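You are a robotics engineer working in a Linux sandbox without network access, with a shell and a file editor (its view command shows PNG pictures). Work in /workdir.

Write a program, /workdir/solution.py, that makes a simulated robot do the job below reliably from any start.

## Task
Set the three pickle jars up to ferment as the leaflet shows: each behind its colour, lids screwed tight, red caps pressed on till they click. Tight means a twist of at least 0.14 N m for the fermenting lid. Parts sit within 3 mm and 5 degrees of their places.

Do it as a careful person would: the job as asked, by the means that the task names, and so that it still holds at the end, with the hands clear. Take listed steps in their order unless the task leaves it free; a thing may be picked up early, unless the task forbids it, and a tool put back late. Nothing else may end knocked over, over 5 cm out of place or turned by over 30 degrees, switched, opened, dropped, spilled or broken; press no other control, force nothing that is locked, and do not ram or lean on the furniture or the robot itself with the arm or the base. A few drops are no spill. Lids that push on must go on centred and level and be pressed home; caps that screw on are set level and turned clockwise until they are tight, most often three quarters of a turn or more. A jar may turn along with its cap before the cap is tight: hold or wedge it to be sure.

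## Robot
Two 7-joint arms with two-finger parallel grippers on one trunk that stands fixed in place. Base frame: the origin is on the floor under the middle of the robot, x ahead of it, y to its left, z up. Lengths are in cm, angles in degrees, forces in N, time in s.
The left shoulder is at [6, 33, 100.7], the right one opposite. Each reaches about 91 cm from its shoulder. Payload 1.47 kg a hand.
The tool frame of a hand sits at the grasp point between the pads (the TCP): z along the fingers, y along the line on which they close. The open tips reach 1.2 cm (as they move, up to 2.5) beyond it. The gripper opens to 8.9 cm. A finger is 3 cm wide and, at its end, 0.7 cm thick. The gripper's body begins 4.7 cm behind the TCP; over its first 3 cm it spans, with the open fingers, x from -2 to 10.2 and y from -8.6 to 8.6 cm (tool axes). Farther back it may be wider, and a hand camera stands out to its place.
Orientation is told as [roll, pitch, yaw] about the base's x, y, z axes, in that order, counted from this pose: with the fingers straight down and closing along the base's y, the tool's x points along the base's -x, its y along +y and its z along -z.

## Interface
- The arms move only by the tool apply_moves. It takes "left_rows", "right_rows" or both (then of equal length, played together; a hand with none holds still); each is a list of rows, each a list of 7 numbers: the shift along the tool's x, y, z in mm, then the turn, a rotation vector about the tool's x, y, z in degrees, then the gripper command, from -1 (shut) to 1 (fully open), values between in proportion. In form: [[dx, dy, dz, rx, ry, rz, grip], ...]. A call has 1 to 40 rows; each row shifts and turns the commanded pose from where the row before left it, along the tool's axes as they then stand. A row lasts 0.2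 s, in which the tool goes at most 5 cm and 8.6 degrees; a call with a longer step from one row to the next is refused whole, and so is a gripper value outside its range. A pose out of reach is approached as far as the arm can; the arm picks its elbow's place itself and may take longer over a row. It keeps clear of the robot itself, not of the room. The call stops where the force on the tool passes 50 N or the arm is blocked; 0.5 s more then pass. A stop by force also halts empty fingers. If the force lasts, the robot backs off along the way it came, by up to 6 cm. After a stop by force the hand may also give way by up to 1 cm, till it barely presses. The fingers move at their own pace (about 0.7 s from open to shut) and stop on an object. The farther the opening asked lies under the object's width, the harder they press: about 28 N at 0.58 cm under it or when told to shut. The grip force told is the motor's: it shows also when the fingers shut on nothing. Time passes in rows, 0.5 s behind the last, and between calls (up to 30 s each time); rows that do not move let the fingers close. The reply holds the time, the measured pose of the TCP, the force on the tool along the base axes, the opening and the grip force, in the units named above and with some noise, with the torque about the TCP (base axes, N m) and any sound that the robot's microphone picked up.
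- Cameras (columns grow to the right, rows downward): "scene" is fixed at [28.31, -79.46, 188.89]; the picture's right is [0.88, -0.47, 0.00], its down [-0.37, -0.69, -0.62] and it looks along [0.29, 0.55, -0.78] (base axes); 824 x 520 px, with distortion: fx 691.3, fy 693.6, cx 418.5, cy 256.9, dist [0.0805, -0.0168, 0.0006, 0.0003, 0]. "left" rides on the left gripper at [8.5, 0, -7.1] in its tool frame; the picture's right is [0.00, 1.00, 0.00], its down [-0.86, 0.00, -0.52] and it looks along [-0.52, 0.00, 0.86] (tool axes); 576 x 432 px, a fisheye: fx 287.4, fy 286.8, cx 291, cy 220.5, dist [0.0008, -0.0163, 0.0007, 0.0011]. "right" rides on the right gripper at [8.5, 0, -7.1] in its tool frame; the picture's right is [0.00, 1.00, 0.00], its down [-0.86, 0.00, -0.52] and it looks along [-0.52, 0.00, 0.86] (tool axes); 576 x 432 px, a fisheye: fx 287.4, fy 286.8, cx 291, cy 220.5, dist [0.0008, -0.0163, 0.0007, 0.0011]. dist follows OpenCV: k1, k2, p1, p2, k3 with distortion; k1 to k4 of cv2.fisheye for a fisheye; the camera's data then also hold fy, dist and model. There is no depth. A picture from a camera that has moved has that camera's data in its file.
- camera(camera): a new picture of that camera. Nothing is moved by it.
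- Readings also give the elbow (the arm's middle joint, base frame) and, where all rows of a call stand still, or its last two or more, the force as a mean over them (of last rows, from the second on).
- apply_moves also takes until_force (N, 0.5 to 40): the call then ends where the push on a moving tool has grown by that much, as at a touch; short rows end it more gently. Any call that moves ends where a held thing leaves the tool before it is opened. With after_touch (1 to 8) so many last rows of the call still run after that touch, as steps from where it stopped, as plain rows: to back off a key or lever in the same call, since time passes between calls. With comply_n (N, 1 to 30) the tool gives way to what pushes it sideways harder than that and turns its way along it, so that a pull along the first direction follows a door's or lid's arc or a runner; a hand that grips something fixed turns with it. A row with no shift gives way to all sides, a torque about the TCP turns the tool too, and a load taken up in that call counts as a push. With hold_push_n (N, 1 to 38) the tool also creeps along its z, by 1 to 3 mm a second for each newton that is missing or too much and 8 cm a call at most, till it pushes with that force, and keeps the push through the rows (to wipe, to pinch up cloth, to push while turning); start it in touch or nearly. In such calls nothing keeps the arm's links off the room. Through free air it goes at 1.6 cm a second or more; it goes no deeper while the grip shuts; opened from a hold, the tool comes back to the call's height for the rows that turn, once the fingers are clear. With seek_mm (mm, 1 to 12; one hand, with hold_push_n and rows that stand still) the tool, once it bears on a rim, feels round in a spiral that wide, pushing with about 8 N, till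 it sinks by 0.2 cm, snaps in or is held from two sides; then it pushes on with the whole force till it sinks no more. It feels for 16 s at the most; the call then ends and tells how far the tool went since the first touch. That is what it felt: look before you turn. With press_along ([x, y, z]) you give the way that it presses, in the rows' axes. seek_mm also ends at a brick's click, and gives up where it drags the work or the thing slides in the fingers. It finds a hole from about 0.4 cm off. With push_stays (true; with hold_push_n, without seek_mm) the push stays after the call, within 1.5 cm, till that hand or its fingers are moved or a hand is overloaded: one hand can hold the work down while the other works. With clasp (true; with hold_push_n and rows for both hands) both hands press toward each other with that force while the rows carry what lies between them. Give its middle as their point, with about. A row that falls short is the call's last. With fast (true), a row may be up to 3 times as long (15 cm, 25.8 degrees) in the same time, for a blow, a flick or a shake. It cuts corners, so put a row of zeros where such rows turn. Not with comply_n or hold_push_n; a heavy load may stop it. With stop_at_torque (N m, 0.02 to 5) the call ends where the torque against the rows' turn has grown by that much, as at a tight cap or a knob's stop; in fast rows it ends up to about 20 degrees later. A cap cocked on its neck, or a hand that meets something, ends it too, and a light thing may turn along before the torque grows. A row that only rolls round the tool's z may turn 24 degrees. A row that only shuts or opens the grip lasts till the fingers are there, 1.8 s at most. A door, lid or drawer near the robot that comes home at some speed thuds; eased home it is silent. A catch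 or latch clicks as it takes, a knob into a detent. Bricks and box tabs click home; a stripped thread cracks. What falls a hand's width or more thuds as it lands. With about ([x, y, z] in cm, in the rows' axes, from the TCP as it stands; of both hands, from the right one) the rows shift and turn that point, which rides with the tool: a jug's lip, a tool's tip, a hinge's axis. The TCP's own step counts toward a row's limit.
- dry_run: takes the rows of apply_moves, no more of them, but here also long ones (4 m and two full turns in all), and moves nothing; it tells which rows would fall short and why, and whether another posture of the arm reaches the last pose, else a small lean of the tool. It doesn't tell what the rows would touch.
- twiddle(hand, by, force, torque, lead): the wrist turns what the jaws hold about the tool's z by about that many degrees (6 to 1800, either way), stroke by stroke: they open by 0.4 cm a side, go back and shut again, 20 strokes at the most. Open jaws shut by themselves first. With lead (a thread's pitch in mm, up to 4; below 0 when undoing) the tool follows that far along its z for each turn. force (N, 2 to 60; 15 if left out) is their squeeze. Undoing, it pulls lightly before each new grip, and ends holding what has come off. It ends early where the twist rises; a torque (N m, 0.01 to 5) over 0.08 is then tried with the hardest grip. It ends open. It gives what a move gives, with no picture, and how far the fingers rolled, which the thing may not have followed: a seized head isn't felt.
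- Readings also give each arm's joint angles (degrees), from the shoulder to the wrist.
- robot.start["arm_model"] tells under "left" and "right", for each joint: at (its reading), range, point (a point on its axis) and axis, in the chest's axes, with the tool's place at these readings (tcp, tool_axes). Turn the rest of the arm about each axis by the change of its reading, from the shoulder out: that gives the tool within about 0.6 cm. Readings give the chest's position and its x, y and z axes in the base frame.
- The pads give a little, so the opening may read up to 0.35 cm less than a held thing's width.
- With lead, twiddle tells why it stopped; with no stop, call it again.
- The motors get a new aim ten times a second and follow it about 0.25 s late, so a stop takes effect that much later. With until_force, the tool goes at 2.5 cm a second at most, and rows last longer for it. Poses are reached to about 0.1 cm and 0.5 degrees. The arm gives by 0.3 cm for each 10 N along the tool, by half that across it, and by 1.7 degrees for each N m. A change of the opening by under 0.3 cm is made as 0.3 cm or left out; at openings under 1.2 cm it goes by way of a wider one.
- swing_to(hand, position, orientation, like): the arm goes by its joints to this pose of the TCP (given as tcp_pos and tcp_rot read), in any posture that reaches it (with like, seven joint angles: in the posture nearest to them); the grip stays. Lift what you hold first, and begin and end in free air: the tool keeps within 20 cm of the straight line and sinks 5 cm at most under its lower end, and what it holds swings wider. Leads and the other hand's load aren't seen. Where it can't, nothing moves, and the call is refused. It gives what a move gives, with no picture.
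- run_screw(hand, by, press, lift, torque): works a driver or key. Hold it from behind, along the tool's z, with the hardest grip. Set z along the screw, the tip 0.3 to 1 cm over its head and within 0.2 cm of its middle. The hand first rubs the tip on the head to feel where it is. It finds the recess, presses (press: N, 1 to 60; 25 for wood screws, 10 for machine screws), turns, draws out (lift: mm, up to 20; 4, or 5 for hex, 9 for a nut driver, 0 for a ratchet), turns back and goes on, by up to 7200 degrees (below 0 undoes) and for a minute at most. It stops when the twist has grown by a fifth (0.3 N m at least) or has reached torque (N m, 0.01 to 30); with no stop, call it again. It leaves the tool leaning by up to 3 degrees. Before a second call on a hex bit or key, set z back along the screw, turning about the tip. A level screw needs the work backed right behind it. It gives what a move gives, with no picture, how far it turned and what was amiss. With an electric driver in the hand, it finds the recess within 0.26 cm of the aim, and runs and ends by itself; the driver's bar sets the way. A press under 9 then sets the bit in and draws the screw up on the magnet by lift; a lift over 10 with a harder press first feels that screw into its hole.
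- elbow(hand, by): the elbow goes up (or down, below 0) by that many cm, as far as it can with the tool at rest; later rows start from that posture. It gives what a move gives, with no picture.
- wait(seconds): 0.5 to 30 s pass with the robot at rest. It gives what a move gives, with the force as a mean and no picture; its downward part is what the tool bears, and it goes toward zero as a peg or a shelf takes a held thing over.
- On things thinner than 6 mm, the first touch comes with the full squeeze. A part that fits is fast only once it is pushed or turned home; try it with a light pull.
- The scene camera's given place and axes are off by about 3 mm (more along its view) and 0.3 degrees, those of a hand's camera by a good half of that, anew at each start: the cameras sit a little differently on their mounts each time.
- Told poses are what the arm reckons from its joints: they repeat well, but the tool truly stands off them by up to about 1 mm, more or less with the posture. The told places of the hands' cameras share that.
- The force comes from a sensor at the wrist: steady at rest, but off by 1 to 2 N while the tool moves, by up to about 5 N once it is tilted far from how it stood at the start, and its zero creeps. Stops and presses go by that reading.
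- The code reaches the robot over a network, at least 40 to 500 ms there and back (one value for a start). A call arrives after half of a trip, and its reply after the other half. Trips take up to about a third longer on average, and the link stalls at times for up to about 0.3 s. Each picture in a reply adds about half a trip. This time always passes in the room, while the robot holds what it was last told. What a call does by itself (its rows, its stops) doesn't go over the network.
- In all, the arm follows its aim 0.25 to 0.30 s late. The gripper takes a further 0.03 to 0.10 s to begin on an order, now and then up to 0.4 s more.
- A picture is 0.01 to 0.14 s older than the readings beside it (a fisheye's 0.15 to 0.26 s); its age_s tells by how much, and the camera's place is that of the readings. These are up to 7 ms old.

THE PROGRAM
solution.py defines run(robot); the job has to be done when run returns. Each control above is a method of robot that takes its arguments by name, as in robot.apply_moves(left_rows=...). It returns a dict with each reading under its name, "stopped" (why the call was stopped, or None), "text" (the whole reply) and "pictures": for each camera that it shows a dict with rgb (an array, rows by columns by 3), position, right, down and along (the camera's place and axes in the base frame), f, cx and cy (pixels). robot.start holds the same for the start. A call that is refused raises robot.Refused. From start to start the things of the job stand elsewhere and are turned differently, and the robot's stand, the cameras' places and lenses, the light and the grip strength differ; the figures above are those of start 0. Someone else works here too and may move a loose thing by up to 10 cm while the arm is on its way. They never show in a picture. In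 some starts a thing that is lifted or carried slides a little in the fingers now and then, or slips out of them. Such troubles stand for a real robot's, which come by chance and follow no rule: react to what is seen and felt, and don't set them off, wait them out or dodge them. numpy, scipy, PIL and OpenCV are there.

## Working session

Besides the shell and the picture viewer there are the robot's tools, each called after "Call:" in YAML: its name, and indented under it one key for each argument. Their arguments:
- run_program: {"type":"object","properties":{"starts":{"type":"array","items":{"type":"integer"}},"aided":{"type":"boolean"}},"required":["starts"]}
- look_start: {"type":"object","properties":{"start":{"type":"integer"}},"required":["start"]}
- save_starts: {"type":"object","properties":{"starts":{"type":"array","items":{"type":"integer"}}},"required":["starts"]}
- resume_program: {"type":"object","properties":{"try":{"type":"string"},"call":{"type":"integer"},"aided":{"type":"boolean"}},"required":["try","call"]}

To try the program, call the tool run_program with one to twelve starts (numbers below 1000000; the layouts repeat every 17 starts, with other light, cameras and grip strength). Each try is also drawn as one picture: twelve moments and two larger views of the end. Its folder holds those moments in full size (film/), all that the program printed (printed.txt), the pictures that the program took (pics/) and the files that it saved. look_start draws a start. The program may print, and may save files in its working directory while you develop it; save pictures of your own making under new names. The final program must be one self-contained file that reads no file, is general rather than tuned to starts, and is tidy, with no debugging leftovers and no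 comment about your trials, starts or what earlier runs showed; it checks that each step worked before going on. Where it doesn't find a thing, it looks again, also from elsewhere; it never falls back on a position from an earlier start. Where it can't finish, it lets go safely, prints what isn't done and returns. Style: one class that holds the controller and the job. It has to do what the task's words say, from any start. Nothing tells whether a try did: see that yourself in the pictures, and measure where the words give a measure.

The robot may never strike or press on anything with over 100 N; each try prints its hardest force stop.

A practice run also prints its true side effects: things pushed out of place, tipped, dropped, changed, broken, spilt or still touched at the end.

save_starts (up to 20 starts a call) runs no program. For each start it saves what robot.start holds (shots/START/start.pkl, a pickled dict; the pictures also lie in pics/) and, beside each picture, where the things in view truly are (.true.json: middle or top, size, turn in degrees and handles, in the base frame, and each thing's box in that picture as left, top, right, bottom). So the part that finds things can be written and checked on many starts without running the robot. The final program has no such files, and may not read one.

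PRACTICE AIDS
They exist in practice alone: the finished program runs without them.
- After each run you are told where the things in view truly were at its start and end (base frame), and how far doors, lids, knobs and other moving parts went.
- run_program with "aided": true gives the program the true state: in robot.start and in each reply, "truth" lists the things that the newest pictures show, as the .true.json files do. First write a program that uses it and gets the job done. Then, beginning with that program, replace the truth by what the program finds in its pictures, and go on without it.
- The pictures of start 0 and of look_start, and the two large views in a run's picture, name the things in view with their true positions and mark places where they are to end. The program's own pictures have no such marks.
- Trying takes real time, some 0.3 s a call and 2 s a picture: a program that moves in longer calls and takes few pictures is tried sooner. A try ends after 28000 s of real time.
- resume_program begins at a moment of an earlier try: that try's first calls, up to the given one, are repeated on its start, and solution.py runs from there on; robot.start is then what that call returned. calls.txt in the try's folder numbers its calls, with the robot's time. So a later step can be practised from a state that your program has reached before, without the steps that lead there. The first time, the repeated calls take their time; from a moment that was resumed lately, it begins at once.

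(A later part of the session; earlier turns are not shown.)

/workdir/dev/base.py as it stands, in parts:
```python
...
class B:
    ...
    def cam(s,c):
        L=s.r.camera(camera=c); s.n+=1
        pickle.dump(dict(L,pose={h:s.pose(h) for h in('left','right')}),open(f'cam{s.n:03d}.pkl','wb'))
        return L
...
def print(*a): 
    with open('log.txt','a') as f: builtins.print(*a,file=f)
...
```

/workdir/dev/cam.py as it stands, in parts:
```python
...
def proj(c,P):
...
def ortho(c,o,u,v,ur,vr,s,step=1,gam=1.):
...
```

Call:
run_program:
  starts: [0,1,2,3,4,5,6,7,8,9,10,11]
  aided: true

```text
start 0: the program ran to its end; ended at 50 s after 39 calls; force stops 0; side effects: none; picture: runs/009_start0/film.png
truly, at the start (base frame, cm): jar stand middle [70.0, 0.9, 75.7], turned -93.0 degrees; red cabbage jar middle [75.6, 21.5, 80.0], turned -89.0 degrees; airlock middle [56.6, -18.3, 78.7], turned -41.0 degrees; airlock float middle [79.6, 4.5, 75.8], turned -83.0 degrees; carrot jar middle [75.4, 39.9, 80.0], turned -89.0 degrees; airlock middle [84.2, -26.4, 78.7], turned 172.0 degrees; airlock float middle [70.1, -27.6, 76.8], turned -94.0 degrees; gherkin jar middle [75.5, 30.7, 80.0], turned -89.0 degrees; airlock middle [83.0, -36.7, 78.7], turned -30.0 degrees; airlock float middle [68.2, -42.4, 75.0], turned -178.0 degrees; fermenting lid middle [63.4, 39.8, 76.3], turned -89.0 degrees; dust cap middle [63.1, -19.6, 75.7], turned -94.0 degrees; fermenting lid middle [63.5, 30.6, 76.3], turned -89.0 degrees; dust cap middle [62.6, -27.1, 75.7], turned -94.0 degrees; fermenting lid middle [62.3, 19.7, 76.3], turned -163.0 degrees; dust cap middle [61.8, -39.4, 75.7], turned -78.0 degrees
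truly, at the end (base frame, cm): jar stand middle [70.0, 0.9, 75.7], turned -93.0 degrees; red cabbage jar middle [75.6, 21.5, 80.0], turned -89.0 degrees; airlock middle [56.6, -18.3, 78.7], turned -41.0 degrees; airlock float middle [79.6, 4.5, 75.8], turned -83.0 degrees; carrot jar middle [75.4, 39.9, 80.0], turned -89.0 degrees; airlock middle [84.2, -26.4, 78.7], turned 172.0 degrees; airlock float middle [70.1, -27.6, 76.8], turned -94.0 degrees; gherkin jar middle [75.5, 30.7, 80.0], turned -89.0 degrees; airlock middle [83.0, -36.7, 78.7], turned -30.0 degrees; airlock float middle [68.2, -42.4, 75.0], turned -178.0 degrees; fermenting lid middle [63.4, 39.8, 76.3], turned -89.0 degrees; dust cap middle [63.1, -19.6, 75.7], turned -94.0 degrees; fermenting lid middle [63.5, 30.6, 76.3], turned -89.0 degrees; dust cap middle [62.6, -27.1, 75.7], turned -94.0 degrees; fermenting lid middle [62.3, 19.7, 76.3], turned -163.0 degrees; dust cap middle [61.8, -39.4, 75.7], turned -78.0 degrees

start 1: the program ran to its end; ended at 47 s after 39 calls; force stops 0; side effects: none; picture: runs/009_start1/film.png
truly, at the start (base frame, cm): jar stand middle [69.3, 17.7, 75.7], turned -89.0 degrees; red cabbage jar middle [72.5, 36.3, 80.0], turned -91.0 degrees; airlock middle [70.6, -13.9, 76.7], turned 95.0 degrees; airlock float middle [72.8, -27.2, 75.1], turned 170.0 degrees; carrot jar middle [72.7, 54.7, 80.0], turned -91.0 degrees; airlock middle [57.2, -8.8, 78.7], turned 79.0 degrees; airlock float middle [68.0, -10.2, 76.8], turned -100.0 degrees; gherkin jar middle [72.6, 45.5, 80.0], turned -91.0 degrees; airlock middle [86.5, -21.2, 75.7], turned 55.0 degrees; airlock float middle [53.1, -17.3, 75.8], turned -91.0 degrees; fermenting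 lid middle [60.7, 54.8, 76.3], turned -91.0 degrees; dust cap middle [64.3, -1.5, 75.7], turned -96.0 degrees; fermenting lid middle [60.6, 45.6, 76.3], turned -91.0 degrees; dust cap middle [64.3, -9.1, 75.7], turned -40.0 degrees; fermenting lid middle [60.5, 36.4, 76.3], turned -91.0 degrees; dust cap middle [63.9, -23.7, 75.7], turned 106.0 degrees
truly, at the end (base frame, cm): jar stand middle [69.3, 17.7, 75.7], turned -89.0 degrees; red cabbage jar middle [72.5, 36.3, 80.0], turned -91.0 degrees; airlock middle [70.6, -13.9, 76.7], turned 95.0 degrees; airlock float middle [72.8, -27.2, 75.1], turned 170.0 degrees; carrot jar middle [72.7, 54.7, 80.0], turned -91.0 degrees; airlock middle [57.2, -8.8, 78.7], turned 79.0 degrees; airlock float middle [68.0, -10.2, 76.8], turned -100.0 degrees; gherkin jar middle [72.6, 45.5, 80.0], turned -91.0 degrees; airlock middle [86.5, -21.2, 75.7], turned 55.0 degrees; airlock float middle [53.1, -17.3, 75.8], turned -91.0 degrees; fermenting lid middle [60.7, 54.8, 76.3], turned -91.0 degrees; dust cap middle [64.3, -1.5, 75.7], turned -96.0 degrees; fermenting lid middle [60.6, 45.6, 76.3], turned -91.0 degrees; dust cap middle [64.3, -9.1, 75.7], turned -40.0 degrees; fermenting lid middle [60.5, 36.4, 76.3], turned -91.0 degrees; dust cap middle [63.9, -23.7, 75.7], turned 106.0 degrees

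start 2: the program ran to its end; ended at 58 s after 39 calls; force stops 0; side effects: none; picture: runs/009_start2/film.png
truly, at the start (base frame, cm): jar stand middle [69.9, 16.2, 75.7], turned -72.0 degrees; red cabbage jar middle [76.4, 36.5, 80.0], turned -87.0 degrees; airlock middle [85.8, 4.5, 78.7], turned 34.0 degrees; airlock float middle [62.7, -27.2, 76.8], turned -167.0 degrees; carrot jar middle [75.5, 54.8, 80.0], turned -87.0 degrees; airlock middle [54.4, -27.4, 78.7], turned -132.0 degrees; airlock float middle [66.6, -15.5, 76.8], turned -84.0 degrees; gherkin jar middle [77.1, 46.4, 80.0], turned -20.0 degrees; airlock middle [71.8, -26.7, 76.7], turned 63.0 degrees; airlock float middle [55.6, 7.4, 75.8], turned -15.0 degrees; fermenting lid middle [63.5, 54.3, 76.3], turned -87.0 degrees; dust cap middle [58.2, -5.3, 75.7], turned 13.0 degrees; fermenting lid middle [64.0, 45.1, 76.3], turned -87.0 degrees; dust cap middle [58.7, -11.9, 75.7], turned -71.0 degrees; fermenting lid middle [64.4, 35.9, 76.3], turned -87.0 degrees; dust cap middle [60.1, -19.2, 75.7], turned 112.0 degrees
truly, at the end (base frame, cm): jar stand middle [69.9, 16.2, 75.7], turned -72.0 degrees; red cabbage jar middle [76.4, 36.5, 80.0], turned -87.0 degrees; airlock middle [85.8, 4.5, 78.7], turned 34.0 degrees; airlock float middle [62.7, -27.2, 76.8], turned -167.0 degrees; carrot jar middle [75.5, 54.8, 80.0], turned -87.0 degrees; airlock middle [54.4, -27.4, 78.7], turned -132.0 degrees; airlock float middle [66.6, -15.5, 76.8], turned -84.0 degrees; gherkin jar middle [77.1, 46.4, 80.0], turned -20.0 degrees; airlock middle [71.8, -26.7, 76.7], turned 63.0 degrees; airlock float middle [55.6, 7.4, 75.8], turned -15.0 degrees; fermenting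 lid middle [63.5, 54.3, 76.3], turned -87.0 degrees; dust cap middle [58.2, -5.3, 75.7], turned 13.0 degrees; fermenting lid middle [64.0, 45.1, 76.3], turned -87.0 degrees; dust cap middle [58.7, -11.9, 75.7], turned -71.0 degrees; fermenting lid middle [64.4, 35.9, 76.3], turned -87.0 degrees; dust cap middle [60.1, -19.2, 75.7], turned 112.0 degrees

start 3: the program ran to its end; ended at 46 s after 39 calls; force stops 0; side effects: none; picture: runs/009_start3/film.png
truly, at the start (base frame, cm): jar stand middle [68.3, 5.8, 75.7], turned -93.0 degrees; red cabbage jar middle [75.1, 26.1, 80.0], turned 164.0 degrees; airlock middle [58.0, -5.9, 78.7], turned -123.0 degrees; airlock float middle [51.1, -2.2, 75.8], turned 172.0 degrees; carrot jar middle [72.0, 45.1, 80.0], turned -84.0 degrees; airlock middle [69.1, -27.5, 76.7], turned 73.0 degrees; airlock float middle [68.5, -22.0, 76.8], turned -90.0 degrees; gherkin jar middle [73.0, 36.0, 80.0], turned -84.0 degrees; airlock middle [81.7, -5.0, 78.7], turned 117.0 degrees; airlock float middle [76.0, -34.5, 76.8], turned 81.0 degrees; fermenting lid middle [60.1, 43.9, 76.3], turned -84.0 degrees; dust cap middle [61.0, -14.5, 75.7], turned -90.0 degrees; fermenting lid middle [61.0, 34.8, 76.3], turned -84.0 degrees; dust cap middle [61.3, -23.3, 75.7], turned -104.0 degrees; fermenting lid middle [62.0, 25.6, 76.3], turned -84.0 degrees; dust cap middle [62.3, -38.7, 74.7], turned -29.0 degrees
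truly, at the end (base frame, cm): jar stand middle [68.3, 5.8, 75.7], turned -93.0 degrees; red cabbage jar middle [75.1, 26.1, 80.0], turned 164.0 degrees; airlock middle [58.0, -5.9, 78.7], turned -123.0 degrees; airlock float middle [51.1, -2.2, 75.8], turned 172.0 degrees; carrot jar middle [72.0, 45.1, 80.0], turned -84.0 degrees; airlock middle [69.1, -27.5, 76.7], turned 73.0 degrees; airlock float middle [68.5, -22.0, 76.8], turned -90.0 degrees; gherkin jar middle [73.0, 36.0, 80.0], turned -84.0 degrees; airlock middle [81.7, -5.0, 78.7], turned 117.0 degrees; airlock float middle [76.0, -34.5, 76.8], turned 81.0 degrees; fermenting lid middle [60.1, 43.9, 76.3], turned -84.0 degrees; dust cap middle [61.0, -14.5, 75.7], turned -90.0 degrees; fermenting lid middle [61.0, 34.8, 76.3], turned -84.0 degrees; dust cap middle [61.3, -23.3, 75.7], turned -104.0 degrees; fermenting lid middle [62.0, 25.6, 76.3], turned -84.0 degrees; dust cap middle [62.3, -38.7, 74.7], turned -29.0 degrees

start 4: the program ran to its end; ended at 51 s after 39 calls; force stops 0; side effects: none; picture: runs/009_start4/film.png
truly, at the start (base frame, cm): jar stand middle [68.5, -3.0, 75.7], turned -90.0 degrees; red cabbage jar middle [76.9, 18.2, 80.0], turned -81.0 degrees; airlock middle [79.5, -1.5, 78.7], turned 12.0 degrees; airlock float middle [62.4, -36.7, 76.8], turned -95.0 degrees; carrot jar middle [73.4, 34.7, 80.0], turned 99.0 degrees; airlock middle [55.1, -33.1, 78.7], turned 60.0 degrees; airlock float middle [68.7, -30.8, 76.8], turned -88.0 degrees; gherkin jar middle [75.4, 27.3, 80.0], turned -81.0 degrees; airlock middle [85.9, -29.6, 78.7], turned -164.0 degrees; airlock float middle [52.8, -39.6, 75.8], turned 137.0 degrees; fermenting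 lid middle [62.1, 34.5, 76.3], turned -81.0 degrees; dust cap middle [60.9, -23.6, 75.7], turned -88.0 degrees; fermenting lid middle [61.6, 27.1, 76.3], turned 101.0 degrees; dust cap middle [62.3, -30.7, 75.7], turned -13.0 degrees; fermenting lid middle [65.0, 16.3, 76.3], turned -81.0 degrees; dust cap middle [60.3, -42.5, 75.7], turned -118.0 degrees
truly, at the end (base frame, cm): jar stand middle [68.5, -3.0, 75.7], turned -90.0 degrees; red cabbage jar middle [76.9, 18.2, 80.0], turned -81.0 degrees; airlock middle [79.5, -1.5, 78.7], turned 12.0 degrees; airlock float middle [62.4, -36.7, 76.8], turned -95.0 degrees; carrot jar middle [73.4, 34.7, 80.0], turned 99.0 degrees; airlock middle [55.1, -33.1, 78.7], turned 60.0 degrees; airlock float middle [68.7, -30.8, 76.8], turned -88.0 degrees; gherkin jar middle [75.4, 27.3, 80.0], turned -81.0 degrees; airlock middle [85.9, -29.6, 78.7], turned -164.0 degrees; airlock float middle [52.8, -39.6, 75.8], turned 137.0 degrees; fermenting lid middle [62.1, 34.5, 76.3], turned -81.0 degrees; dust cap middle [60.9, -23.6, 75.7], turned -88.0 degrees; fermenting lid middle [61.6, 27.1, 76.3], turned 101.0 degrees; dust cap middle [62.3, -30.7, 75.7], turned -13.0 degrees; fermenting lid middle [65.0, 16.3, 76.3], turned -81.0 degrees; dust cap middle [60.3, -42.5, 75.7], turned -118.0 degrees

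start 5: the program ran to its end; ended at 54 s after 39 calls; force stops 0; side effects: none; picture: runs/009_start5/film.png
truly, at the start (base frame, cm): jar stand middle [71.9, 6.7, 75.7], turned -88.0 degrees; red cabbage jar middle [72.8, 26.8, 80.0], turned -92.0 degrees; airlock middle [55.3, 2.7, 78.7], turned -76.0 degrees; airlock float middle [53.3, -12.9, 75.8], turned -96.0 degrees; carrot jar middle [71.6, 47.0, 80.0], turned 136.0 degrees; airlock middle [61.9, -40.7, 78.7], turned 56.0 degrees; airlock float middle [70.6, -25.1, 76.8], turned -87.0 degrees; gherkin jar middle [73.4, 35.0, 80.0], turned 105.0 degrees; airlock middle [79.3, -39.7, 78.7], turned -1.0 degrees; airlock float middle [55.3, -3.3, 75.8], turned -90.0 degrees; fermenting lid middle [61.4, 45.7, 76.3], turned -92.0 degrees; dust cap middle [62.7, -18.0, 75.7], turned -87.0 degrees; fermenting lid middle [61.1, 36.5, 76.3], turned -92.0 degrees; dust cap middle [63.1, -25.5, 75.7], turned -87.0 degrees; fermenting lid middle [61.9, 25.7, 76.3], turned 167.0 degrees; dust cap middle [63.5, -33.0, 75.7], turned -87.0 degrees
truly, at the end (base frame, cm): jar stand middle [71.9, 6.7, 75.7], turned -88.0 degrees; red cabbage jar middle [72.8, 26.8, 80.0], turned -92.0 degrees; airlock middle [55.3, 2.7, 78.7], turned -76.0 degrees; airlock float middle [53.3, -12.9, 75.8], turned -96.0 degrees; carrot jar middle [71.6, 47.0, 80.0], turned 136.0 degrees; airlock middle [61.9, -40.7, 78.7], turned 56.0 degrees; airlock float middle [70.6, -25.1, 76.8], turned -87.0 degrees; gherkin jar middle [73.4, 35.0, 80.0], turned 105.0 degrees; airlock middle [79.3, -39.7, 78.7], turned -1.0 degrees; airlock float middle [55.3, -3.3, 75.8], turned -90.0 degrees; fermenting lid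 middle [61.4, 45.7, 76.3], turned -92.0 degrees; dust cap middle [62.7, -18.0, 75.7], turned -87.0 degrees; fermenting lid middle [61.1, 36.5, 76.3], turned -92.0 degrees; dust cap middle [63.1, -25.5, 75.7], turned -87.0 degrees; fermenting lid middle [61.9, 25.7, 76.3], turned 167.0 degrees; dust cap middle [63.5, -33.0, 75.7], turned -87.0 degrees

start 6: the program ran to its end; ended at 59 s after 39 calls; force stops 0; side effects: none; picture: runs/009_start6/film.png
truly, at the start (base frame, cm): jar stand middle [68.0, 16.2, 75.7], turned -92.0 degrees; red cabbage jar middle [75.2, 35.9, 80.0], turned -88.0 degrees; airlock middle [85.9, -7.8, 75.7], turned -62.0 degrees; airlock float middle [60.6, -29.4, 75.8], turned 75.0 degrees; carrot jar middle [74.7, 54.2, 80.0], turned -88.0 degrees; airlock middle [51.9, -9.3, 78.7], turned 76.0 degrees; airlock float middle [68.5, -12.0, 76.8], turned -90.0 degrees; gherkin jar middle [74.9, 45.1, 80.0], turned -88.0 degrees; airlock middle [55.2, 2.1, 78.7], turned -67.0 degrees; airlock float middle [84.0, -25.2, 75.8], turned -157.0 degrees; fermenting lid middle [62.7, 53.9, 76.3], turned -88.0 degrees; dust cap middle [61.0, -4.5, 75.7], turned -90.0 degrees; fermenting lid middle [62.9, 44.7, 76.3], turned -88.0 degrees; dust cap middle [61.0, -12.0, 75.7], turned -90.0 degrees; fermenting lid middle [63.2, 35.5, 76.3], turned -88.0 degrees; dust cap middle [62.1, -18.2, 75.7], turned -36.0 degrees
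truly, at the end (base frame, cm): jar stand middle [68.0, 16.2, 75.7], turned -92.0 degrees; red cabbage jar middle [75.2, 35.9, 80.0], turned -88.0 degrees; airlock middle [85.9, -7.8, 75.7], turned -62.0 degrees; airlock float middle [60.6, -29.4, 75.8], turned 75.0 degrees; carrot jar middle [74.7, 54.2, 80.0], turned -88.0 degrees; airlock middle [51.9, -9.3, 78.7], turned 76.0 degrees; airlock float middle [68.5, -12.0, 76.8], turned -90.0 degrees; gherkin jar middle [74.9, 45.1, 80.0], turned -88.0 degrees; airlock middle [55.2, 2.1, 78.7], turned -67.0 degrees; airlock float middle [84.0, -25.2, 75.8], turned -157.0 degrees; fermenting lid middle [62.7, 53.9, 76.3], turned -88.0 degrees; dust cap middle [61.0, -4.5, 75.7], turned -90.0 degrees; fermenting lid middle [62.9, 44.7, 76.3], turned -88.0 degrees; dust cap middle [61.0, -12.0, 75.7], turned -90.0 degrees; fermenting lid middle [63.2, 35.5, 76.3], turned -88.0 degrees; dust cap middle [62.1, -18.2, 75.7], turned -36.0 degrees

start 7: the program ran to its end; ended at 47 s after 39 calls; force stops 0; side effects: none; picture: runs/009_start7/film.png
truly, at the start (base frame, cm): jar stand middle [66.9, 12.7, 75.7], turned -92.0 degrees; red cabbage jar middle [71.9, 33.8, 80.0], turned 176.0 degrees; airlock middle [55.1, 6.9, 78.7], turned -65.0 degrees; airlock float middle [67.6, -32.2, 75.8], turned 83.0 degrees; carrot jar middle [73.8, 50.8, 80.0], turned -90.0 degrees; airlock middle [69.6, -4.8, 76.7], turned 79.0 degrees; airlock float middle [68.5, -17.0, 76.8], turned -90.0 degrees; gherkin jar middle [73.8, 41.6, 80.0], turned -90.0 degrees; airlock middle [71.3, -11.4, 76.7], turned -39.0 degrees; airlock float middle [54.6, -21.7, 75.8], turned -79.0 degrees; fermenting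 lid middle [60.8, 52.6, 76.3], turned -65.0 degrees; dust cap middle [61.0, -9.5, 75.7], turned -90.0 degrees; fermenting lid middle [63.7, 43.3, 76.3], turned -116.0 degrees; dust cap middle [61.0, -17.0, 75.7], turned -90.0 degrees; fermenting lid middle [61.7, 32.4, 76.3], turned -90.0 degrees; dust cap middle [62.7, -23.9, 75.7], turned -90.0 degrees
truly, at the end (base frame, cm): jar stand middle [66.9, 12.7, 75.7], turned -92.0 degrees; red cabbage jar middle [71.9, 33.8, 80.0], turned 176.0 degrees; airlock middle [55.1, 6.9, 78.7], turned -65.0 degrees; airlock float middle [67.6, -32.2, 75.8], turned 83.0 degrees; carrot jar middle [73.8, 50.8, 80.0], turned -90.0 degrees; airlock middle [69.6, -4.8, 76.7], turned 79.0 degrees; airlock float middle [68.5, -17.0, 76.8], turned -90.0 degrees; gherkin jar middle [73.8, 41.6, 80.0], turned -90.0 degrees; airlock middle [71.3, -11.4, 76.7], turned -39.0 degrees; airlock float middle [54.6, -21.7, 75.8], turned -79.0 degrees; fermenting lid middle [60.8, 52.6, 76.3], turned -65.0 degrees; dust cap middle [61.0, -9.5, 75.7], turned -90.0 degrees; fermenting lid middle [63.7, 43.3, 76.3], turned -116.0 degrees; dust cap middle [61.0, -17.0, 75.7], turned -90.0 degrees; fermenting lid middle [61.7, 32.4, 76.3], turned -90.0 degrees; dust cap middle [62.7, -23.9, 75.7], turned -90.0 degrees

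start 8: the program ran to its end; ended at 51 s after 39 calls; force stops 0; side effects: none; picture: runs/009_start8/film.png
truly, at the start (base frame, cm): jar stand middle [69.3, 11.5, 75.7], turned -85.0 degrees; red cabbage jar middle [73.7, 30.4, 80.0], turned -149.0 degrees; airlock middle [55.1, 8.0, 78.7], turned 145.0 degrees; airlock float middle [54.4, -4.0, 75.8], turned 134.0 degrees; carrot jar middle [73.9, 50.7, 80.0], turned -94.0 degrees; airlock middle [87.6, -24.1, 75.7], turned 118.0 degrees; airlock float middle [68.5, -17.0, 76.8], turned -90.0 degrees; gherkin jar middle [75.0, 42.6, 80.0], turned 113.0 degrees; airlock middle [55.3, -9.2, 78.7], turned 67.0 degrees; airlock float middle [84.6, -8.1, 75.8], turned -54.0 degrees; fermenting lid middle [61.9, 51.5, 76.3], turned -94.0 degrees; dust cap middle [61.0, -9.5, 75.7], turned -90.0 degrees; fermenting lid middle [61.3, 42.3, 76.3], turned -94.0 degrees; dust cap middle [61.0, -17.0, 75.7], turned -90.0 degrees; fermenting lid middle [60.7, 33.1, 76.3], turned -94.0 degrees; dust cap middle [61.9, -33.1, 74.7], turned 149.0 degrees
truly, at the end (base frame, cm): jar stand middle [69.3, 11.5, 75.7], turned -85.0 degrees; red cabbage jar middle [73.7, 30.4, 80.0], turned -149.0 degrees; airlock middle [55.1, 8.0, 78.7], turned 145.0 degrees; airlock float middle [54.4, -4.0, 75.8], turned 134.0 degrees; carrot jar middle [73.9, 50.7, 80.0], turned -94.0 degrees; airlock middle [87.6, -24.1, 75.7], turned 118.0 degrees; airlock float middle [68.5, -17.0, 76.8], turned -90.0 degrees; gherkin jar middle [75.0, 42.6, 80.0], turned 113.0 degrees; airlock middle [55.3, -9.2, 78.7], turned 67.0 degrees; airlock float middle [84.6, -8.1, 75.8], turned -54.0 degrees; fermenting lid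 middle [61.9, 51.5, 76.3], turned -94.0 degrees; dust cap middle [61.0, -9.5, 75.7], turned -90.0 degrees; fermenting lid middle [61.3, 42.3, 76.3], turned -94.0 degrees; dust cap middle [61.0, -17.0, 75.7], turned -90.0 degrees; fermenting lid middle [60.7, 33.1, 76.3], turned -94.0 degrees; dust cap middle [61.9, -33.1, 74.7], turned 149.0 degrees

start 9: the program ran to its end; ended at 62 s after 39 calls; force stops 0; side effects: none; picture: runs/009_start9/film.png
truly, at the start (base frame, cm): jar stand middle [66.8, 7.6, 75.7], turned -90.0 degrees; red cabbage jar middle [76.2, 26.5, 80.0], turned 42.0 degrees; airlock middle [66.5, -37.5, 78.7], turned 30.0 degrees; airlock float middle [52.4, 5.4, 75.8], turned -147.0 degrees; carrot jar middle [73.7, 45.8, 80.0], turned -85.0 degrees; airlock middle [83.4, -34.2, 78.7], turned 16.0 degrees; airlock float middle [68.0, -23.3, 76.8], turned -92.0 degrees; gherkin jar middle [74.5, 36.6, 80.0], turned -85.0 degrees; airlock middle [81.3, -10.2, 78.7], turned 76.0 degrees; airlock float middle [81.9, -27.9, 75.0], turned -90.0 degrees; fermenting lid middle [61.7, 44.8, 76.3], turned -85.0 degrees; dust cap middle [60.7, -15.6, 75.7], turned -92.0 degrees; fermenting lid middle [62.5, 35.6, 76.3], turned -85.0 degrees; dust cap middle [61.6, -21.8, 75.7], turned 85.0 degrees; fermenting lid middle [63.3, 26.5, 76.3], turned -85.0 degrees; dust cap middle [59.2, -35.7, 75.7], turned 112.0 degrees
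truly, at the end (base frame, cm): jar stand middle [66.8, 7.6, 75.7], turned -90.0 degrees; red cabbage jar middle [76.2, 26.5, 80.0], turned 42.0 degrees; airlock middle [66.5, -37.5, 78.7], turned 30.0 degrees; airlock float middle [52.4, 5.4, 75.8], turned -147.0 degrees; carrot jar middle [73.7, 45.8, 80.0], turned -85.0 degrees; airlock middle [83.4, -34.2, 78.7], turned 16.0 degrees; airlock float middle [68.0, -23.3, 76.8], turned -92.0 degrees; gherkin jar middle [74.5, 36.6, 80.0], turned -85.0 degrees; airlock middle [81.3, -10.2, 78.7], turned 76.0 degrees; airlock float middle [81.9, -27.9, 75.0], turned -90.0 degrees; fermenting lid middle [61.7, 44.8, 76.3], turned -85.0 degrees; dust cap middle [60.7, -15.6, 75.7], turned -92.0 degrees; fermenting lid middle [62.5, 35.6, 76.3], turned -85.0 degrees; dust cap middle [61.6, -21.8, 75.7], turned 85.0 degrees; fermenting lid middle [63.3, 26.5, 76.3], turned -85.0 degrees; dust cap middle [59.2, -35.7, 75.7], turned 112.0 degrees

start 10: the program ran to its end; ended at 54 s after 39 calls; force stops 0; side effects: none; picture: runs/009_start10/film.png
truly, at the start (base frame, cm): jar stand middle [68.5, 2.0, 75.7], turned -90.0 degrees; red cabbage jar middle [75.0, 22.0, 80.0], turned 130.0 degrees; airlock middle [82.5, -2.6, 78.7], turned 92.0 degrees; airlock float middle [51.1, 4.7, 75.8], turned 39.0 degrees; carrot jar middle [75.2, 40.5, 80.0], turned -87.0 degrees; airlock middle [80.4, -8.7, 78.7], turned 54.0 degrees; airlock float middle [67.1, -26.5, 76.8], turned -93.0 degrees; gherkin jar middle [75.7, 31.3, 80.0], turned -87.0 degrees; airlock middle [81.3, -25.8, 78.7], turned 75.0 degrees; airlock float middle [59.0, -13.3, 76.8], turned 20.0 degrees; fermenting lid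 middle [61.1, 41.0, 76.3], turned 34.0 degrees; dust cap middle [59.9, -18.6, 75.7], turned -93.0 degrees; fermenting lid middle [63.7, 30.7, 76.3], turned -87.0 degrees; dust cap middle [59.6, -26.1, 75.7], turned -93.0 degrees; fermenting lid middle [62.4, 21.2, 76.3], turned 46.0 degrees; dust cap middle [60.4, -44.0, 74.7], turned 33.0 degrees
truly, at the end (base frame, cm): jar stand middle [68.5, 2.0, 75.7], turned -90.0 degrees; red cabbage jar middle [75.0, 22.0, 80.0], turned 130.0 degrees; airlock middle [82.5, -2.6, 78.7], turned 92.0 degrees; airlock float middle [51.1, 4.7, 75.8], turned 39.0 degrees; carrot jar middle [75.2, 40.5, 80.0], turned -87.0 degrees; airlock middle [80.4, -8.7, 78.7], turned 54.0 degrees; airlock float middle [67.1, -26.5, 76.8], turned -93.0 degrees; gherkin jar middle [75.7, 31.3, 80.0], turned -87.0 degrees; airlock middle [81.3, -25.8, 78.7], turned 75.0 degrees; airlock float middle [59.0, -13.3, 76.8], turned 20.0 degrees; fermenting lid middle [61.1, 41.0, 76.3], turned 34.0 degrees; dust cap middle [59.9, -18.6, 75.7], turned -93.0 degrees; fermenting lid middle [63.7, 30.7, 76.3], turned -87.0 degrees; dust cap middle [59.6, -26.1, 75.7], turned -93.0 degrees; fermenting lid middle [62.4, 21.2, 76.3], turned 46.0 degrees; dust cap middle [60.4, -44.0, 74.7], turned 33.0 degrees

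start 11: the program ran to its end; ended at 45 s after 39 calls; force stops 0; side effects: none; picture: runs/009_start11/film.png
truly, at the start (base frame, cm): jar stand middle [66.7, 6.1, 75.7], turned -96.0 degrees; red cabbage jar middle [72.7, 27.4, 80.0], turned -176.0 degrees; airlock middle [79.8, -0.3, 78.7], turned -63.0 degrees; airlock float middle [52.1, 12.8, 75.8], turned 168.0 degrees; carrot jar middle [72.9, 46.3, 80.0], turned -85.0 degrees; airlock middle [82.2, -8.3, 78.7], turned -87.0 degrees; airlock float middle [70.7, -22.2, 76.8], turned -89.0 degrees; gherkin jar middle [73.7, 37.1, 80.0], turned -85.0 degrees; airlock middle [84.6, -22.5, 75.7], turned -47.0 degrees; airlock float middle [53.2, -17.1, 75.8], turned 123.0 degrees; fermenting lid middle [58.3, 46.5, 76.3], turned 65.0 degrees; dust cap middle [65.0, -11.6, 75.7], turned -155.0 degrees; fermenting lid middle [61.8, 36.0, 76.3], turned -85.0 degrees; dust cap middle [63.2, -22.3, 75.7], turned -89.0 degrees; fermenting lid middle [62.6, 26.9, 76.3], turned -85.0 degrees; dust cap middle [63.5, -36.8, 75.3], turned -176.0 degrees
truly, at the end (base frame, cm): jar stand middle [66.7, 6.1, 75.7], turned -96.0 degrees; red cabbage jar middle [72.7, 27.4, 80.0], turned -176.0 degrees; airlock middle [79.8, -0.3, 78.7], turned -63.0 degrees; airlock float middle [52.1, 12.8, 75.8], turned 168.0 degrees; carrot jar middle [72.9, 46.3, 80.0], turned -85.0 degrees; airlock middle [82.2, -8.3, 78.7], turned -87.0 degrees; airlock float middle [70.7, -22.2, 76.8], turned -89.0 degrees; gherkin jar middle [73.7, 37.1, 80.0], turned -85.0 degrees; airlock middle [84.6, -22.5, 75.7], turned -47.0 degrees; airlock float middle [53.2, -17.1, 75.8], turned 123.0 degrees; fermenting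 lid middle [58.3, 46.5, 76.3], turned 65.0 degrees; dust cap middle [65.0, -11.6, 75.7], turned -155.0 degrees; fermenting lid middle [61.8, 36.0, 76.3], turned -85.0 degrees; dust cap middle [63.2, -22.3, 75.7], turned -89.0 degrees; fermenting lid middle [62.6, 26.9, 76.3], turned -85.0 degrees; dust cap middle [63.5, -36.8, 75.3], turned -176.0 degrees
```

```bash
cd /workdir; ls runs
```

```text
002_start0
004_start2
005_start12
006_start12
007_start12
008_start12
009_start0
009_start1
009_start10
009_start11
009_start2
009_start3
009_start4
009_start5
009_start6
009_start7
009_start8
009_start9
```

```bash
cd /workdir
cat >> dev/cam.py <<'E'
def survey(run):
    V=[];T={}
    for i in range(1,14):
        d=pickle.load(open(f'runs/{run}/cam{i:03d}.pkl','rb'))
        for t in d['truth']: T[(t['name'],round(t['centre'][0]),round(t['centre'][1]))]=t
        h,c=list(d['pictures'].items())[0]
        if h!='scene': c['hand']=h;c['pose']=d['pose'][h];V.append(c)
    return V,list(T.values())
def tile(ims,cols):
    ims=list(ims)+[np.zeros_like(ims[0])]*(-len(ims)%cols)
    return np.vstack([np.hstack(ims[i:i+cols]) for i in range(0,len(ims),cols)])
E
python3 -c "
exec(open('dev/cam.py').read())
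o=[]
for s in range(12):
    V,T=survey(f'009_start{s}')
    for t in T:
        if t['name']=='airlock':
            vs=sorted(V,key=lambda v:np.linalg.norm(proj(v,t['centre'])-[290,190]))[:2]
            for v in vs:
                u=proj(v,t['centre']);o.append(cv2.resize(cv2.getRectSubPix(v['rgb'][...,::-1].copy(),(110,110),tuple(u)),(140,140),interpolation=cv2.INTER_CUBIC))
cv2.imwrite('dev/a.png',tile(o,12))
V,T=survey('009_start8')
cv2.imwrite('dev/b.png',cv2.resize(tile([v['rgb'][...,::-1] for v in V],3),None,fx=.75,fy=.75,interpolation=cv2.INTER_AREA))
"
```

```text
(no output)
```

View /workdir/dev/a.png

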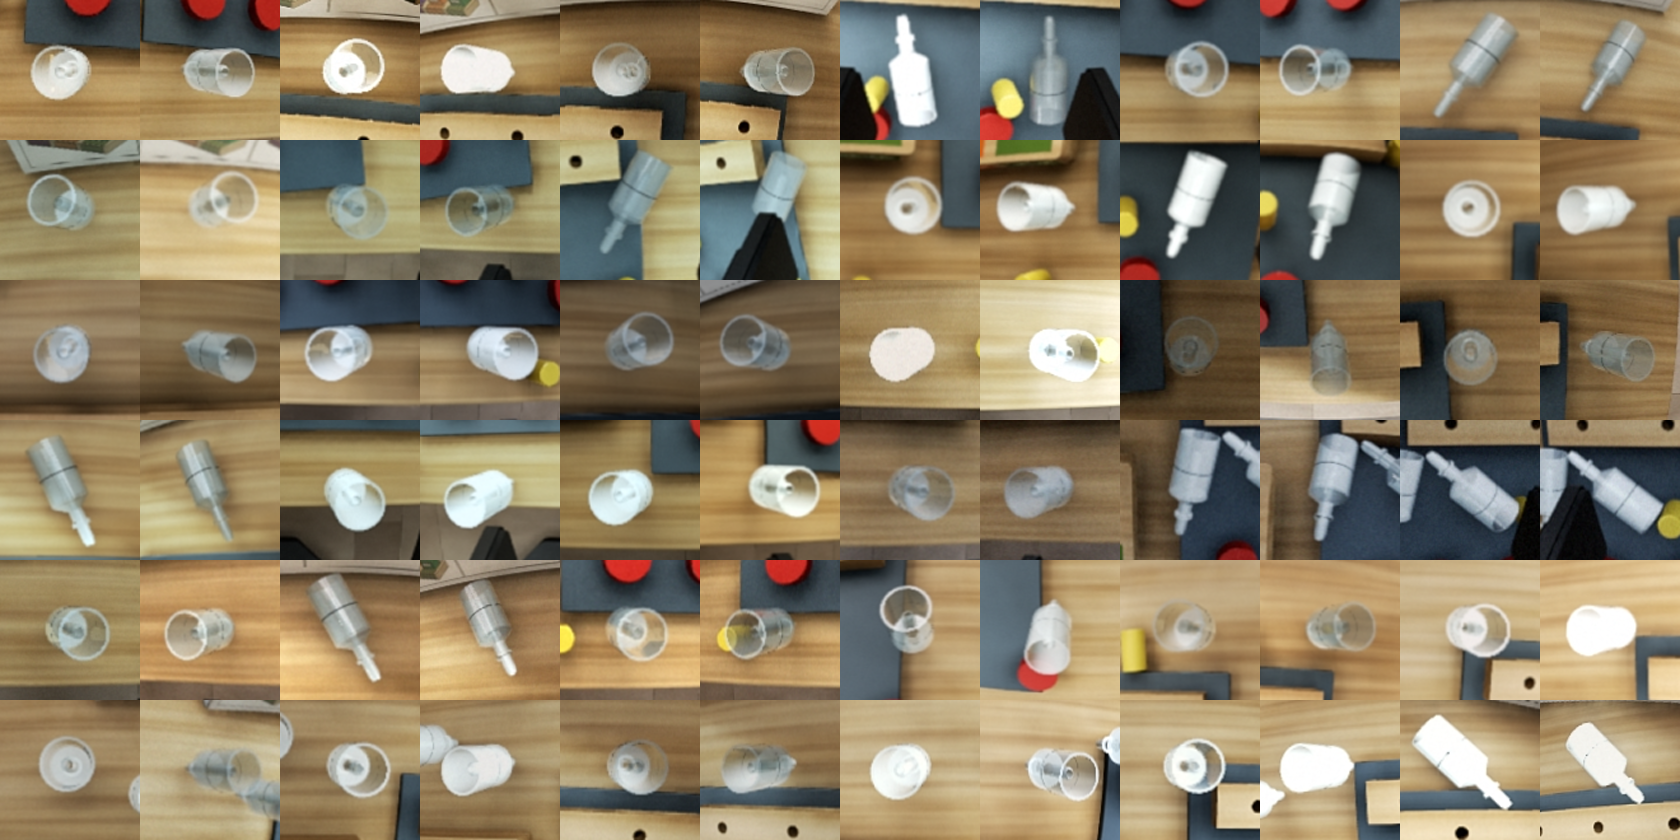

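View /workdir/dev/b.png

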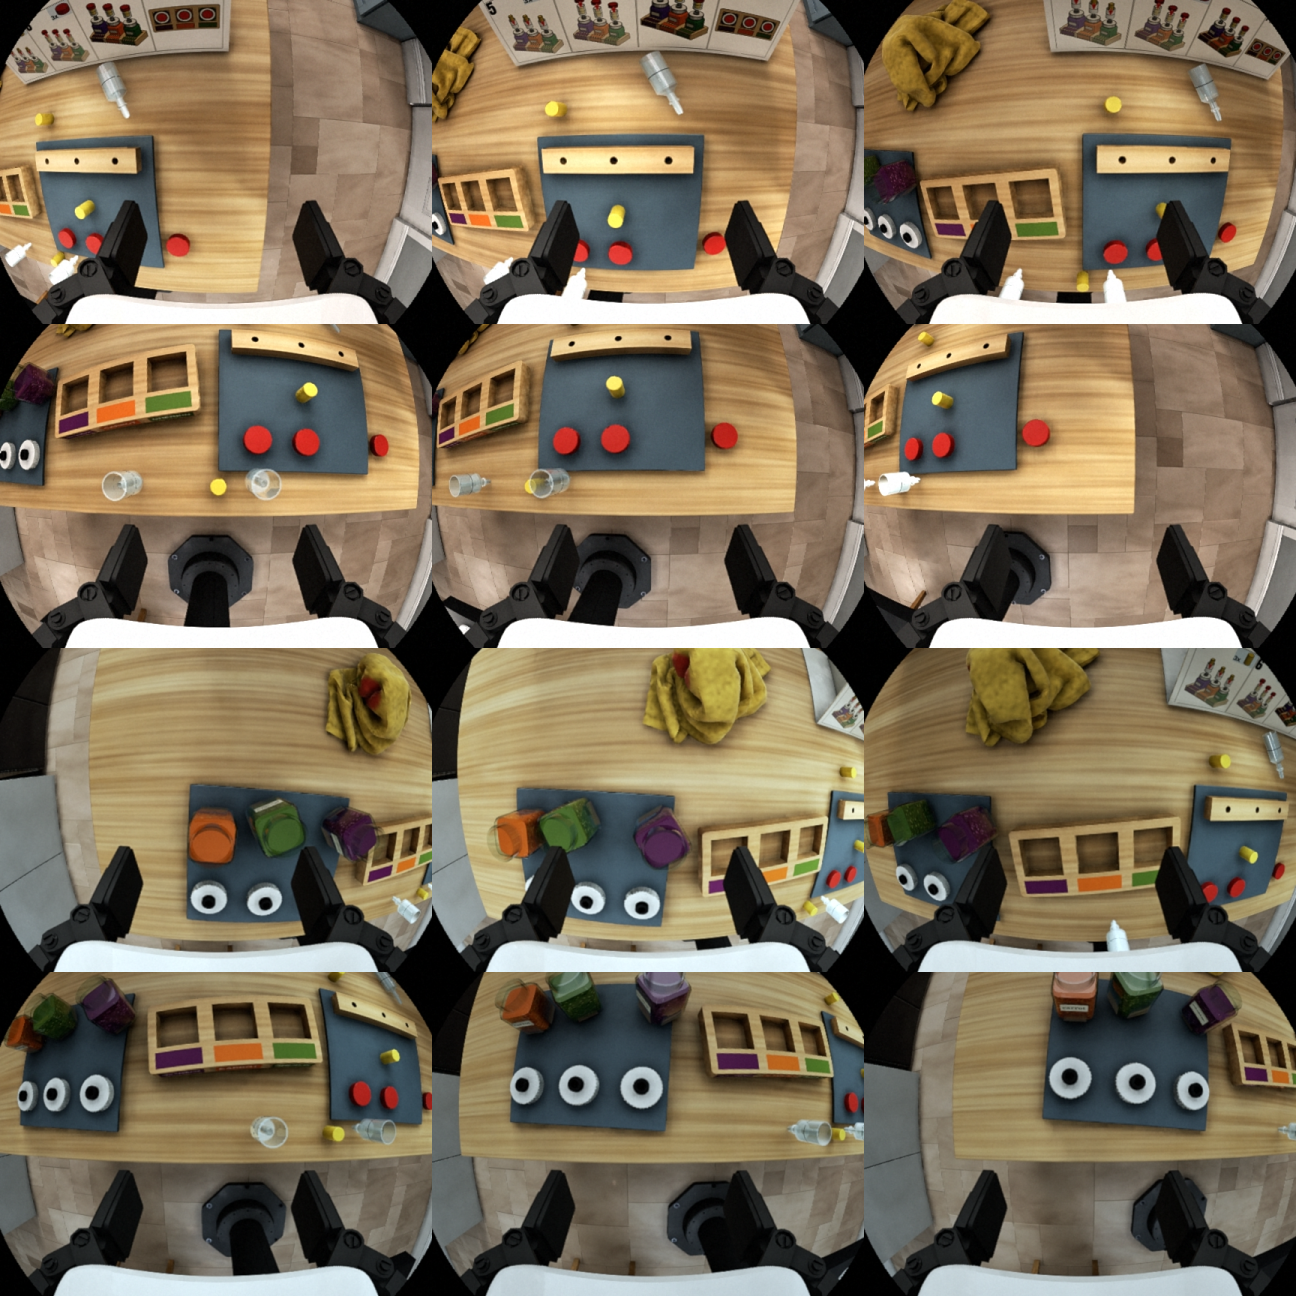

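```bash
cd /workdir; cat > dev/t1.py <<'E'
exec(open('dev/cam.py').read())
from scipy.optimize import least_squares as ls
c=pickle.load(open('shots/12/start.pkl','rb'))['pictures']['scene']
def at(px,z): return np.r_[ls(lambda p:proj(c,np.r_[p,z])-px,[70,0]).x,z]
a,b=at([499,253],74),at([693,389],74);n=np.cross([0,0,1],b-a);n/=np.linalg.norm(n)
print(a,b,np.linalg.norm(a-b))
for p,px in((a,[572,107]),(b,[816,217])): print(ls(lambda q:proj(c,p+n*q[0]+[0,0,q[1]])-px,[10,25]).x)
print('table',at([446,79],74),at([233,133],74),at([468,519],74))
V,T=survey('009_start8');t=[t for t in T if t['name']=='airlock' and t['tilt']>45][0]
a=np.radians(24);u=np.array([np.cos(a),np.sin(a),0]);v=np.array([u[1],-u[0],0])
A=ortho(V[1],np.array(t['centre'])-4.7*u,u,v,(-1,11),(-3,3),60,.5)
B=np.hstack([ortho(V[i],[76.5,-17,77.6],[0,-1,0],[-1,0,0],(-12,12),(-3,3),30,1) for i in (1,4)])
V,T=survey('009_start6')
C=np.hstack([ortho(V[i],[74.9,45.1,82.4],[0,-1,0],[-1,0,0],(-4,4),(-4,4),45,1,.7) for i in (6,7)])
cv2.imwrite('dev/a.png',np.vstack([np.hstack([A,C]),B]))
np.set_printoptions(precision=2,suppress=True,linewidth=200)
rows=[]
for s in range(12):
    V,T=survey(f'009_start{s}')
    for h in('right','left'):
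        W=[];S={}
        for v in V:
            if v['hand']!=h: continue
            im=cv2.blur(v['rgb'],(3,3)).astype(float);f=im[20:250,100:480].reshape(-1,3)
            m=(f[:,0]>1.25*f[:,2])&(f[:,1]>1.1*f[:,2])&(f[:,0]<250);W.append(np.median(f[m]/f[m][:,1:2],0))
            P=[]
            for t in T:
                c0=np.array(t['centre'])
                if t['name']=='jar stand':
                    a=np.radians(t['yaw']+90);f_=np.array([np.cos(a),np.sin(a),0]);l=np.array([-f_[1],f_[0],0])
                    P+=[(n,c0+[0,0,1.7]-3.6*f_+k*8.2*l) for n,k in(('pP',1),('pO',0),('pG',-1))]+[('pWood',c0+[0,0,1.7]+4.1*l)]
                else: P.append((t['name'],c0+([0,0,2] if 'jar' in t['name'] else [-2,0,.3] if 'lid' in t['name'] else 0)))
                if 'lid' in t['name']: P.append(('mat',c0+[5.5,0,-1.3]))
            for n,p in P:
                u=proj(v,p)
                if 60<u[0]<520 and 10<u[1]<260: S.setdefault(n,[]).append(im[int(u[1]),int(u[0])])
        w=np.median(W,0)
        if h=='right':print(s,w,end=' ')
        else: print(w)
        for n in S:
            for x in S[n]: rows.append((n,x/w*[1.25,1,.62]))
import colorsys
for n in sorted({r[0] for r in rows}):
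    X=np.array([colorsys.rgb_to_hsv(*r[1]) for r in rows if r[0]==n])*[360,1,1]
    if 'cap' in n: X[:,0]=(X[:,0]+180)%360-180
    print('%-16s'%n,len(X),*[np.percentile(X[:,i],[0,5,50,95,100]) for i in range(3)])
E
python3 dev/t1.py
```

```text
[87.50659296 -3.94370418 74.        ] [ 93.87021131 -44.75872993  74.        ] 41.308134375948754
[15.04041176 26.06391112]
[16.1978476  25.34563891]
table [120.07130446  65.12376536  74.        ] [57.57694629 67.17187458 74.        ] [ 52.52117793 -43.63747941  74.        ]
0 [1.25 1.   0.63] [1.21 1.   0.64]
1 [1.16 1.   0.71] [1.19 1.   0.67]
2 [1.07 1.   0.7 ] [1.17 1.   0.68]
3 [1.28 1.   0.63] [1.27 1.   0.62]
4 [1.21 1.   0.71] [1.23 1.   0.67]
5 [1.25 1.   0.64] [1.18 1.   0.7 ]
6 [1.15 1.   0.7 ] [1.25 1.   0.63]
7 [1.19 1.   0.73] [1.19 1.   0.73]
8 [1.26 1.   0.65] [1.16 1.   0.68]
9 [1.18 1.   0.72] [1.15 1.   0.74]
10 [1.21 1.   0.68] [1.14 1.   0.74]
11 [1.19 1.   0.72] [1.2  1.   0.72]
airlock          124 [ 37.81  44.5   67.75 143.67 166.95] [0.04 0.06 0.12 0.23 0.41] [ 74.    90.88 164.   262.45 269.61]
airlock float    130 [38.72 40.95 48.13 53.35 59.14] [0.28 0.56 0.73 0.89 0.94] [ 67.13 104.   193.67 250.49 264.3 ]
carrot jar       41 [19.1  20.34 22.27 28.58 32.23] [0.25 0.34 0.83 0.89 0.92] [ 94.73 114.08 163.55 233.53 271.79]
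dust cap         112 [1.66 2.27 3.7  5.01 6.75] [0.74 0.78 0.84 0.89 0.94] [ 96.   109.1  185.9  219.92 233.71]
fermenting lid   103 [ 33.96  35.85  47.16  93.73 110.18] [0.03 0.04 0.1  0.27 0.28] [115.1  130.3  197.75 250.96 268.53]
gherkin jar      50 [42.32 56.13 84.5  97.46 99.24] [0.16 0.2  0.58 0.68 0.74] [ 42.    50.45  84.5  212.8  225.05]
mat              111 [ 69.71  84.63 188.8  198.14 204.57] [0.07 0.09 0.2  0.35 0.46] [ 19.44  27.22  55.    92.5  116.  ]
pG               40 [75.27 77.27 83.23 86.88 87.05] [0.63 0.65 0.68 0.71 0.73] [ 61.    81.05 110.5  153.3  175.  ]
pO               40 [21.53 21.99 23.68 29.71 30.71] [0.82 0.84 0.87 0.91 0.94] [150.   169.45 201.22 236.31 268.82]
pP               41 [310.42 311.93 320.66 329.44 335.87] [0.59 0.63 0.69 0.79 0.84] [ 38.    53.99  72.74 112.8  126.5 ]
pWood            42 [31.36 33.83 36.61 39.21 41.63] [0.4  0.42 0.49 0.58 0.62] [105.   154.2  189.94 236.03 257.22]
red cabbage jar  54 [  3.73  22.6  326.79 346.73 358.86] [0.06 0.12 0.48 0.61 0.65] [ 35.16  37.3   63.   163.44 225.6 ]
```

View /workdir/dev/a.png

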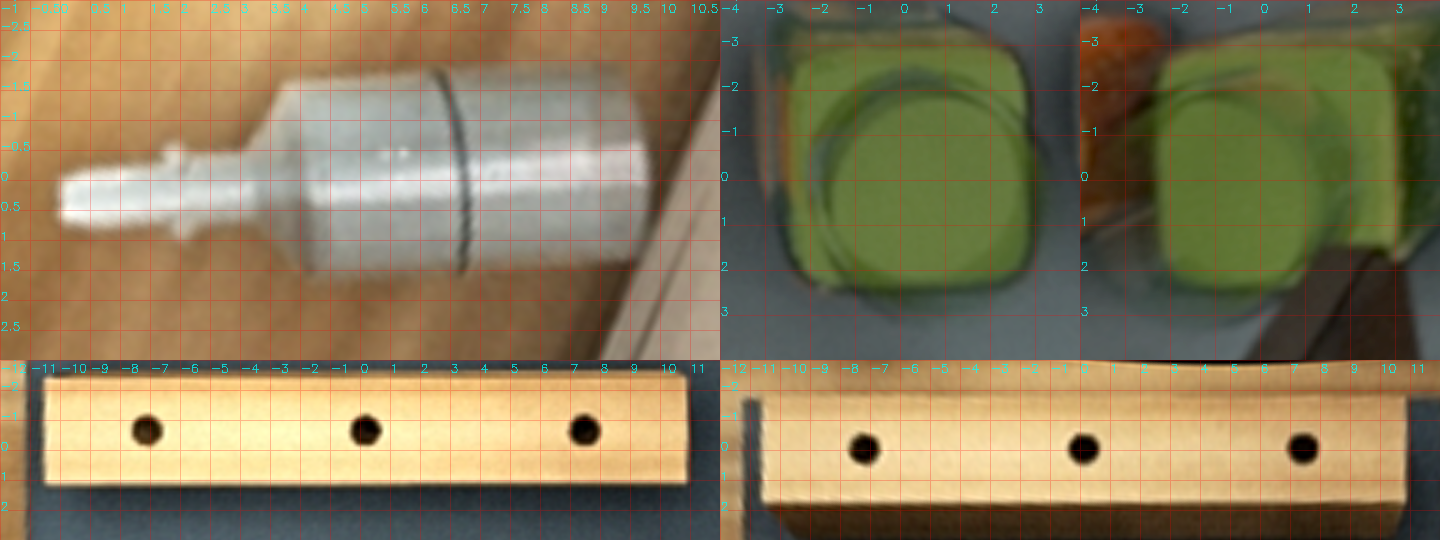

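```bash
cd /workdir
cat > dev/t1.py <<'E'
exec(open('dev/cam.py').read())
from scipy.spatial.transform import Rotation as Rot
np.set_printoptions(precision=2,suppress=True,linewidth=200)
o=[]
for s in range(12):
    V,T=survey(f'009_start{s}')
    for h in('right','left'):
        vs=[v for v in V if v['hand']==h]
        e=np.array([v['pose'][1].T@(v['position']-v['pose'][0]) for v in vs])
        A=np.mean([np.array([v['right'],v['down'],v['along']])@v['pose'][1] for v in vs],0)
        if s<5:print(s,h,e.mean(0),e.std(0),np.degrees([np.arctan2(-A[2,0],A[2,2]),A[2,1],A[1,1]]))
        im=np.mean([v['rgb'][...,::-1] for v in vs],0).astype(np.uint8)
        a=cv2.resize(im[255:345,135:200],None,fx=3.2,fy=3.2,interpolation=cv2.INTER_CUBIC);a[40,:]=255;a[:,170]=255
        o.append(a)
cv2.imwrite('dev/a.png',tile(o,8))
E
python3 dev/t1.py
```

```text
0 right [ 8.49 -0.01 -6.9 ] [0.01 0.02 0.01] [31.15 -0.07  0.01]
0 left [ 8.54  0.05 -7.22] [0.02 0.02 0.02] [31.16 -0.08  0.  ]
1 right [ 8.49  0.   -6.9 ] [0.01 0.01 0.02] [31.04 -0.04  0.  ]
1 left [ 8.54  0.05 -7.2 ] [0.02 0.02 0.01] [31.06 -0.01 -0.  ]
2 right [ 8.49 -0.01 -6.9 ] [0.01 0.02 0.02] [31.06  0.01 -0.03]
2 left [ 8.55  0.06 -7.2 ] [0.02 0.02 0.02] [31.08  0.   -0.04]
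3 right [ 8.49 -0.   -6.89] [0.01 0.01 0.01] [31.13 -0.05 -0.07]
3 left [ 8.54  0.03 -7.2 ] [0.01 0.01 0.02] [31.14 -0.05 -0.03]
4 right [ 8.49 -0.   -6.9 ] [0.02 0.02 0.01] [31.17  0.02  0.02]
4 left [ 8.53  0.06 -7.21] [0.02 0.02 0.01] [31.13  0.01 -0.  ]
```

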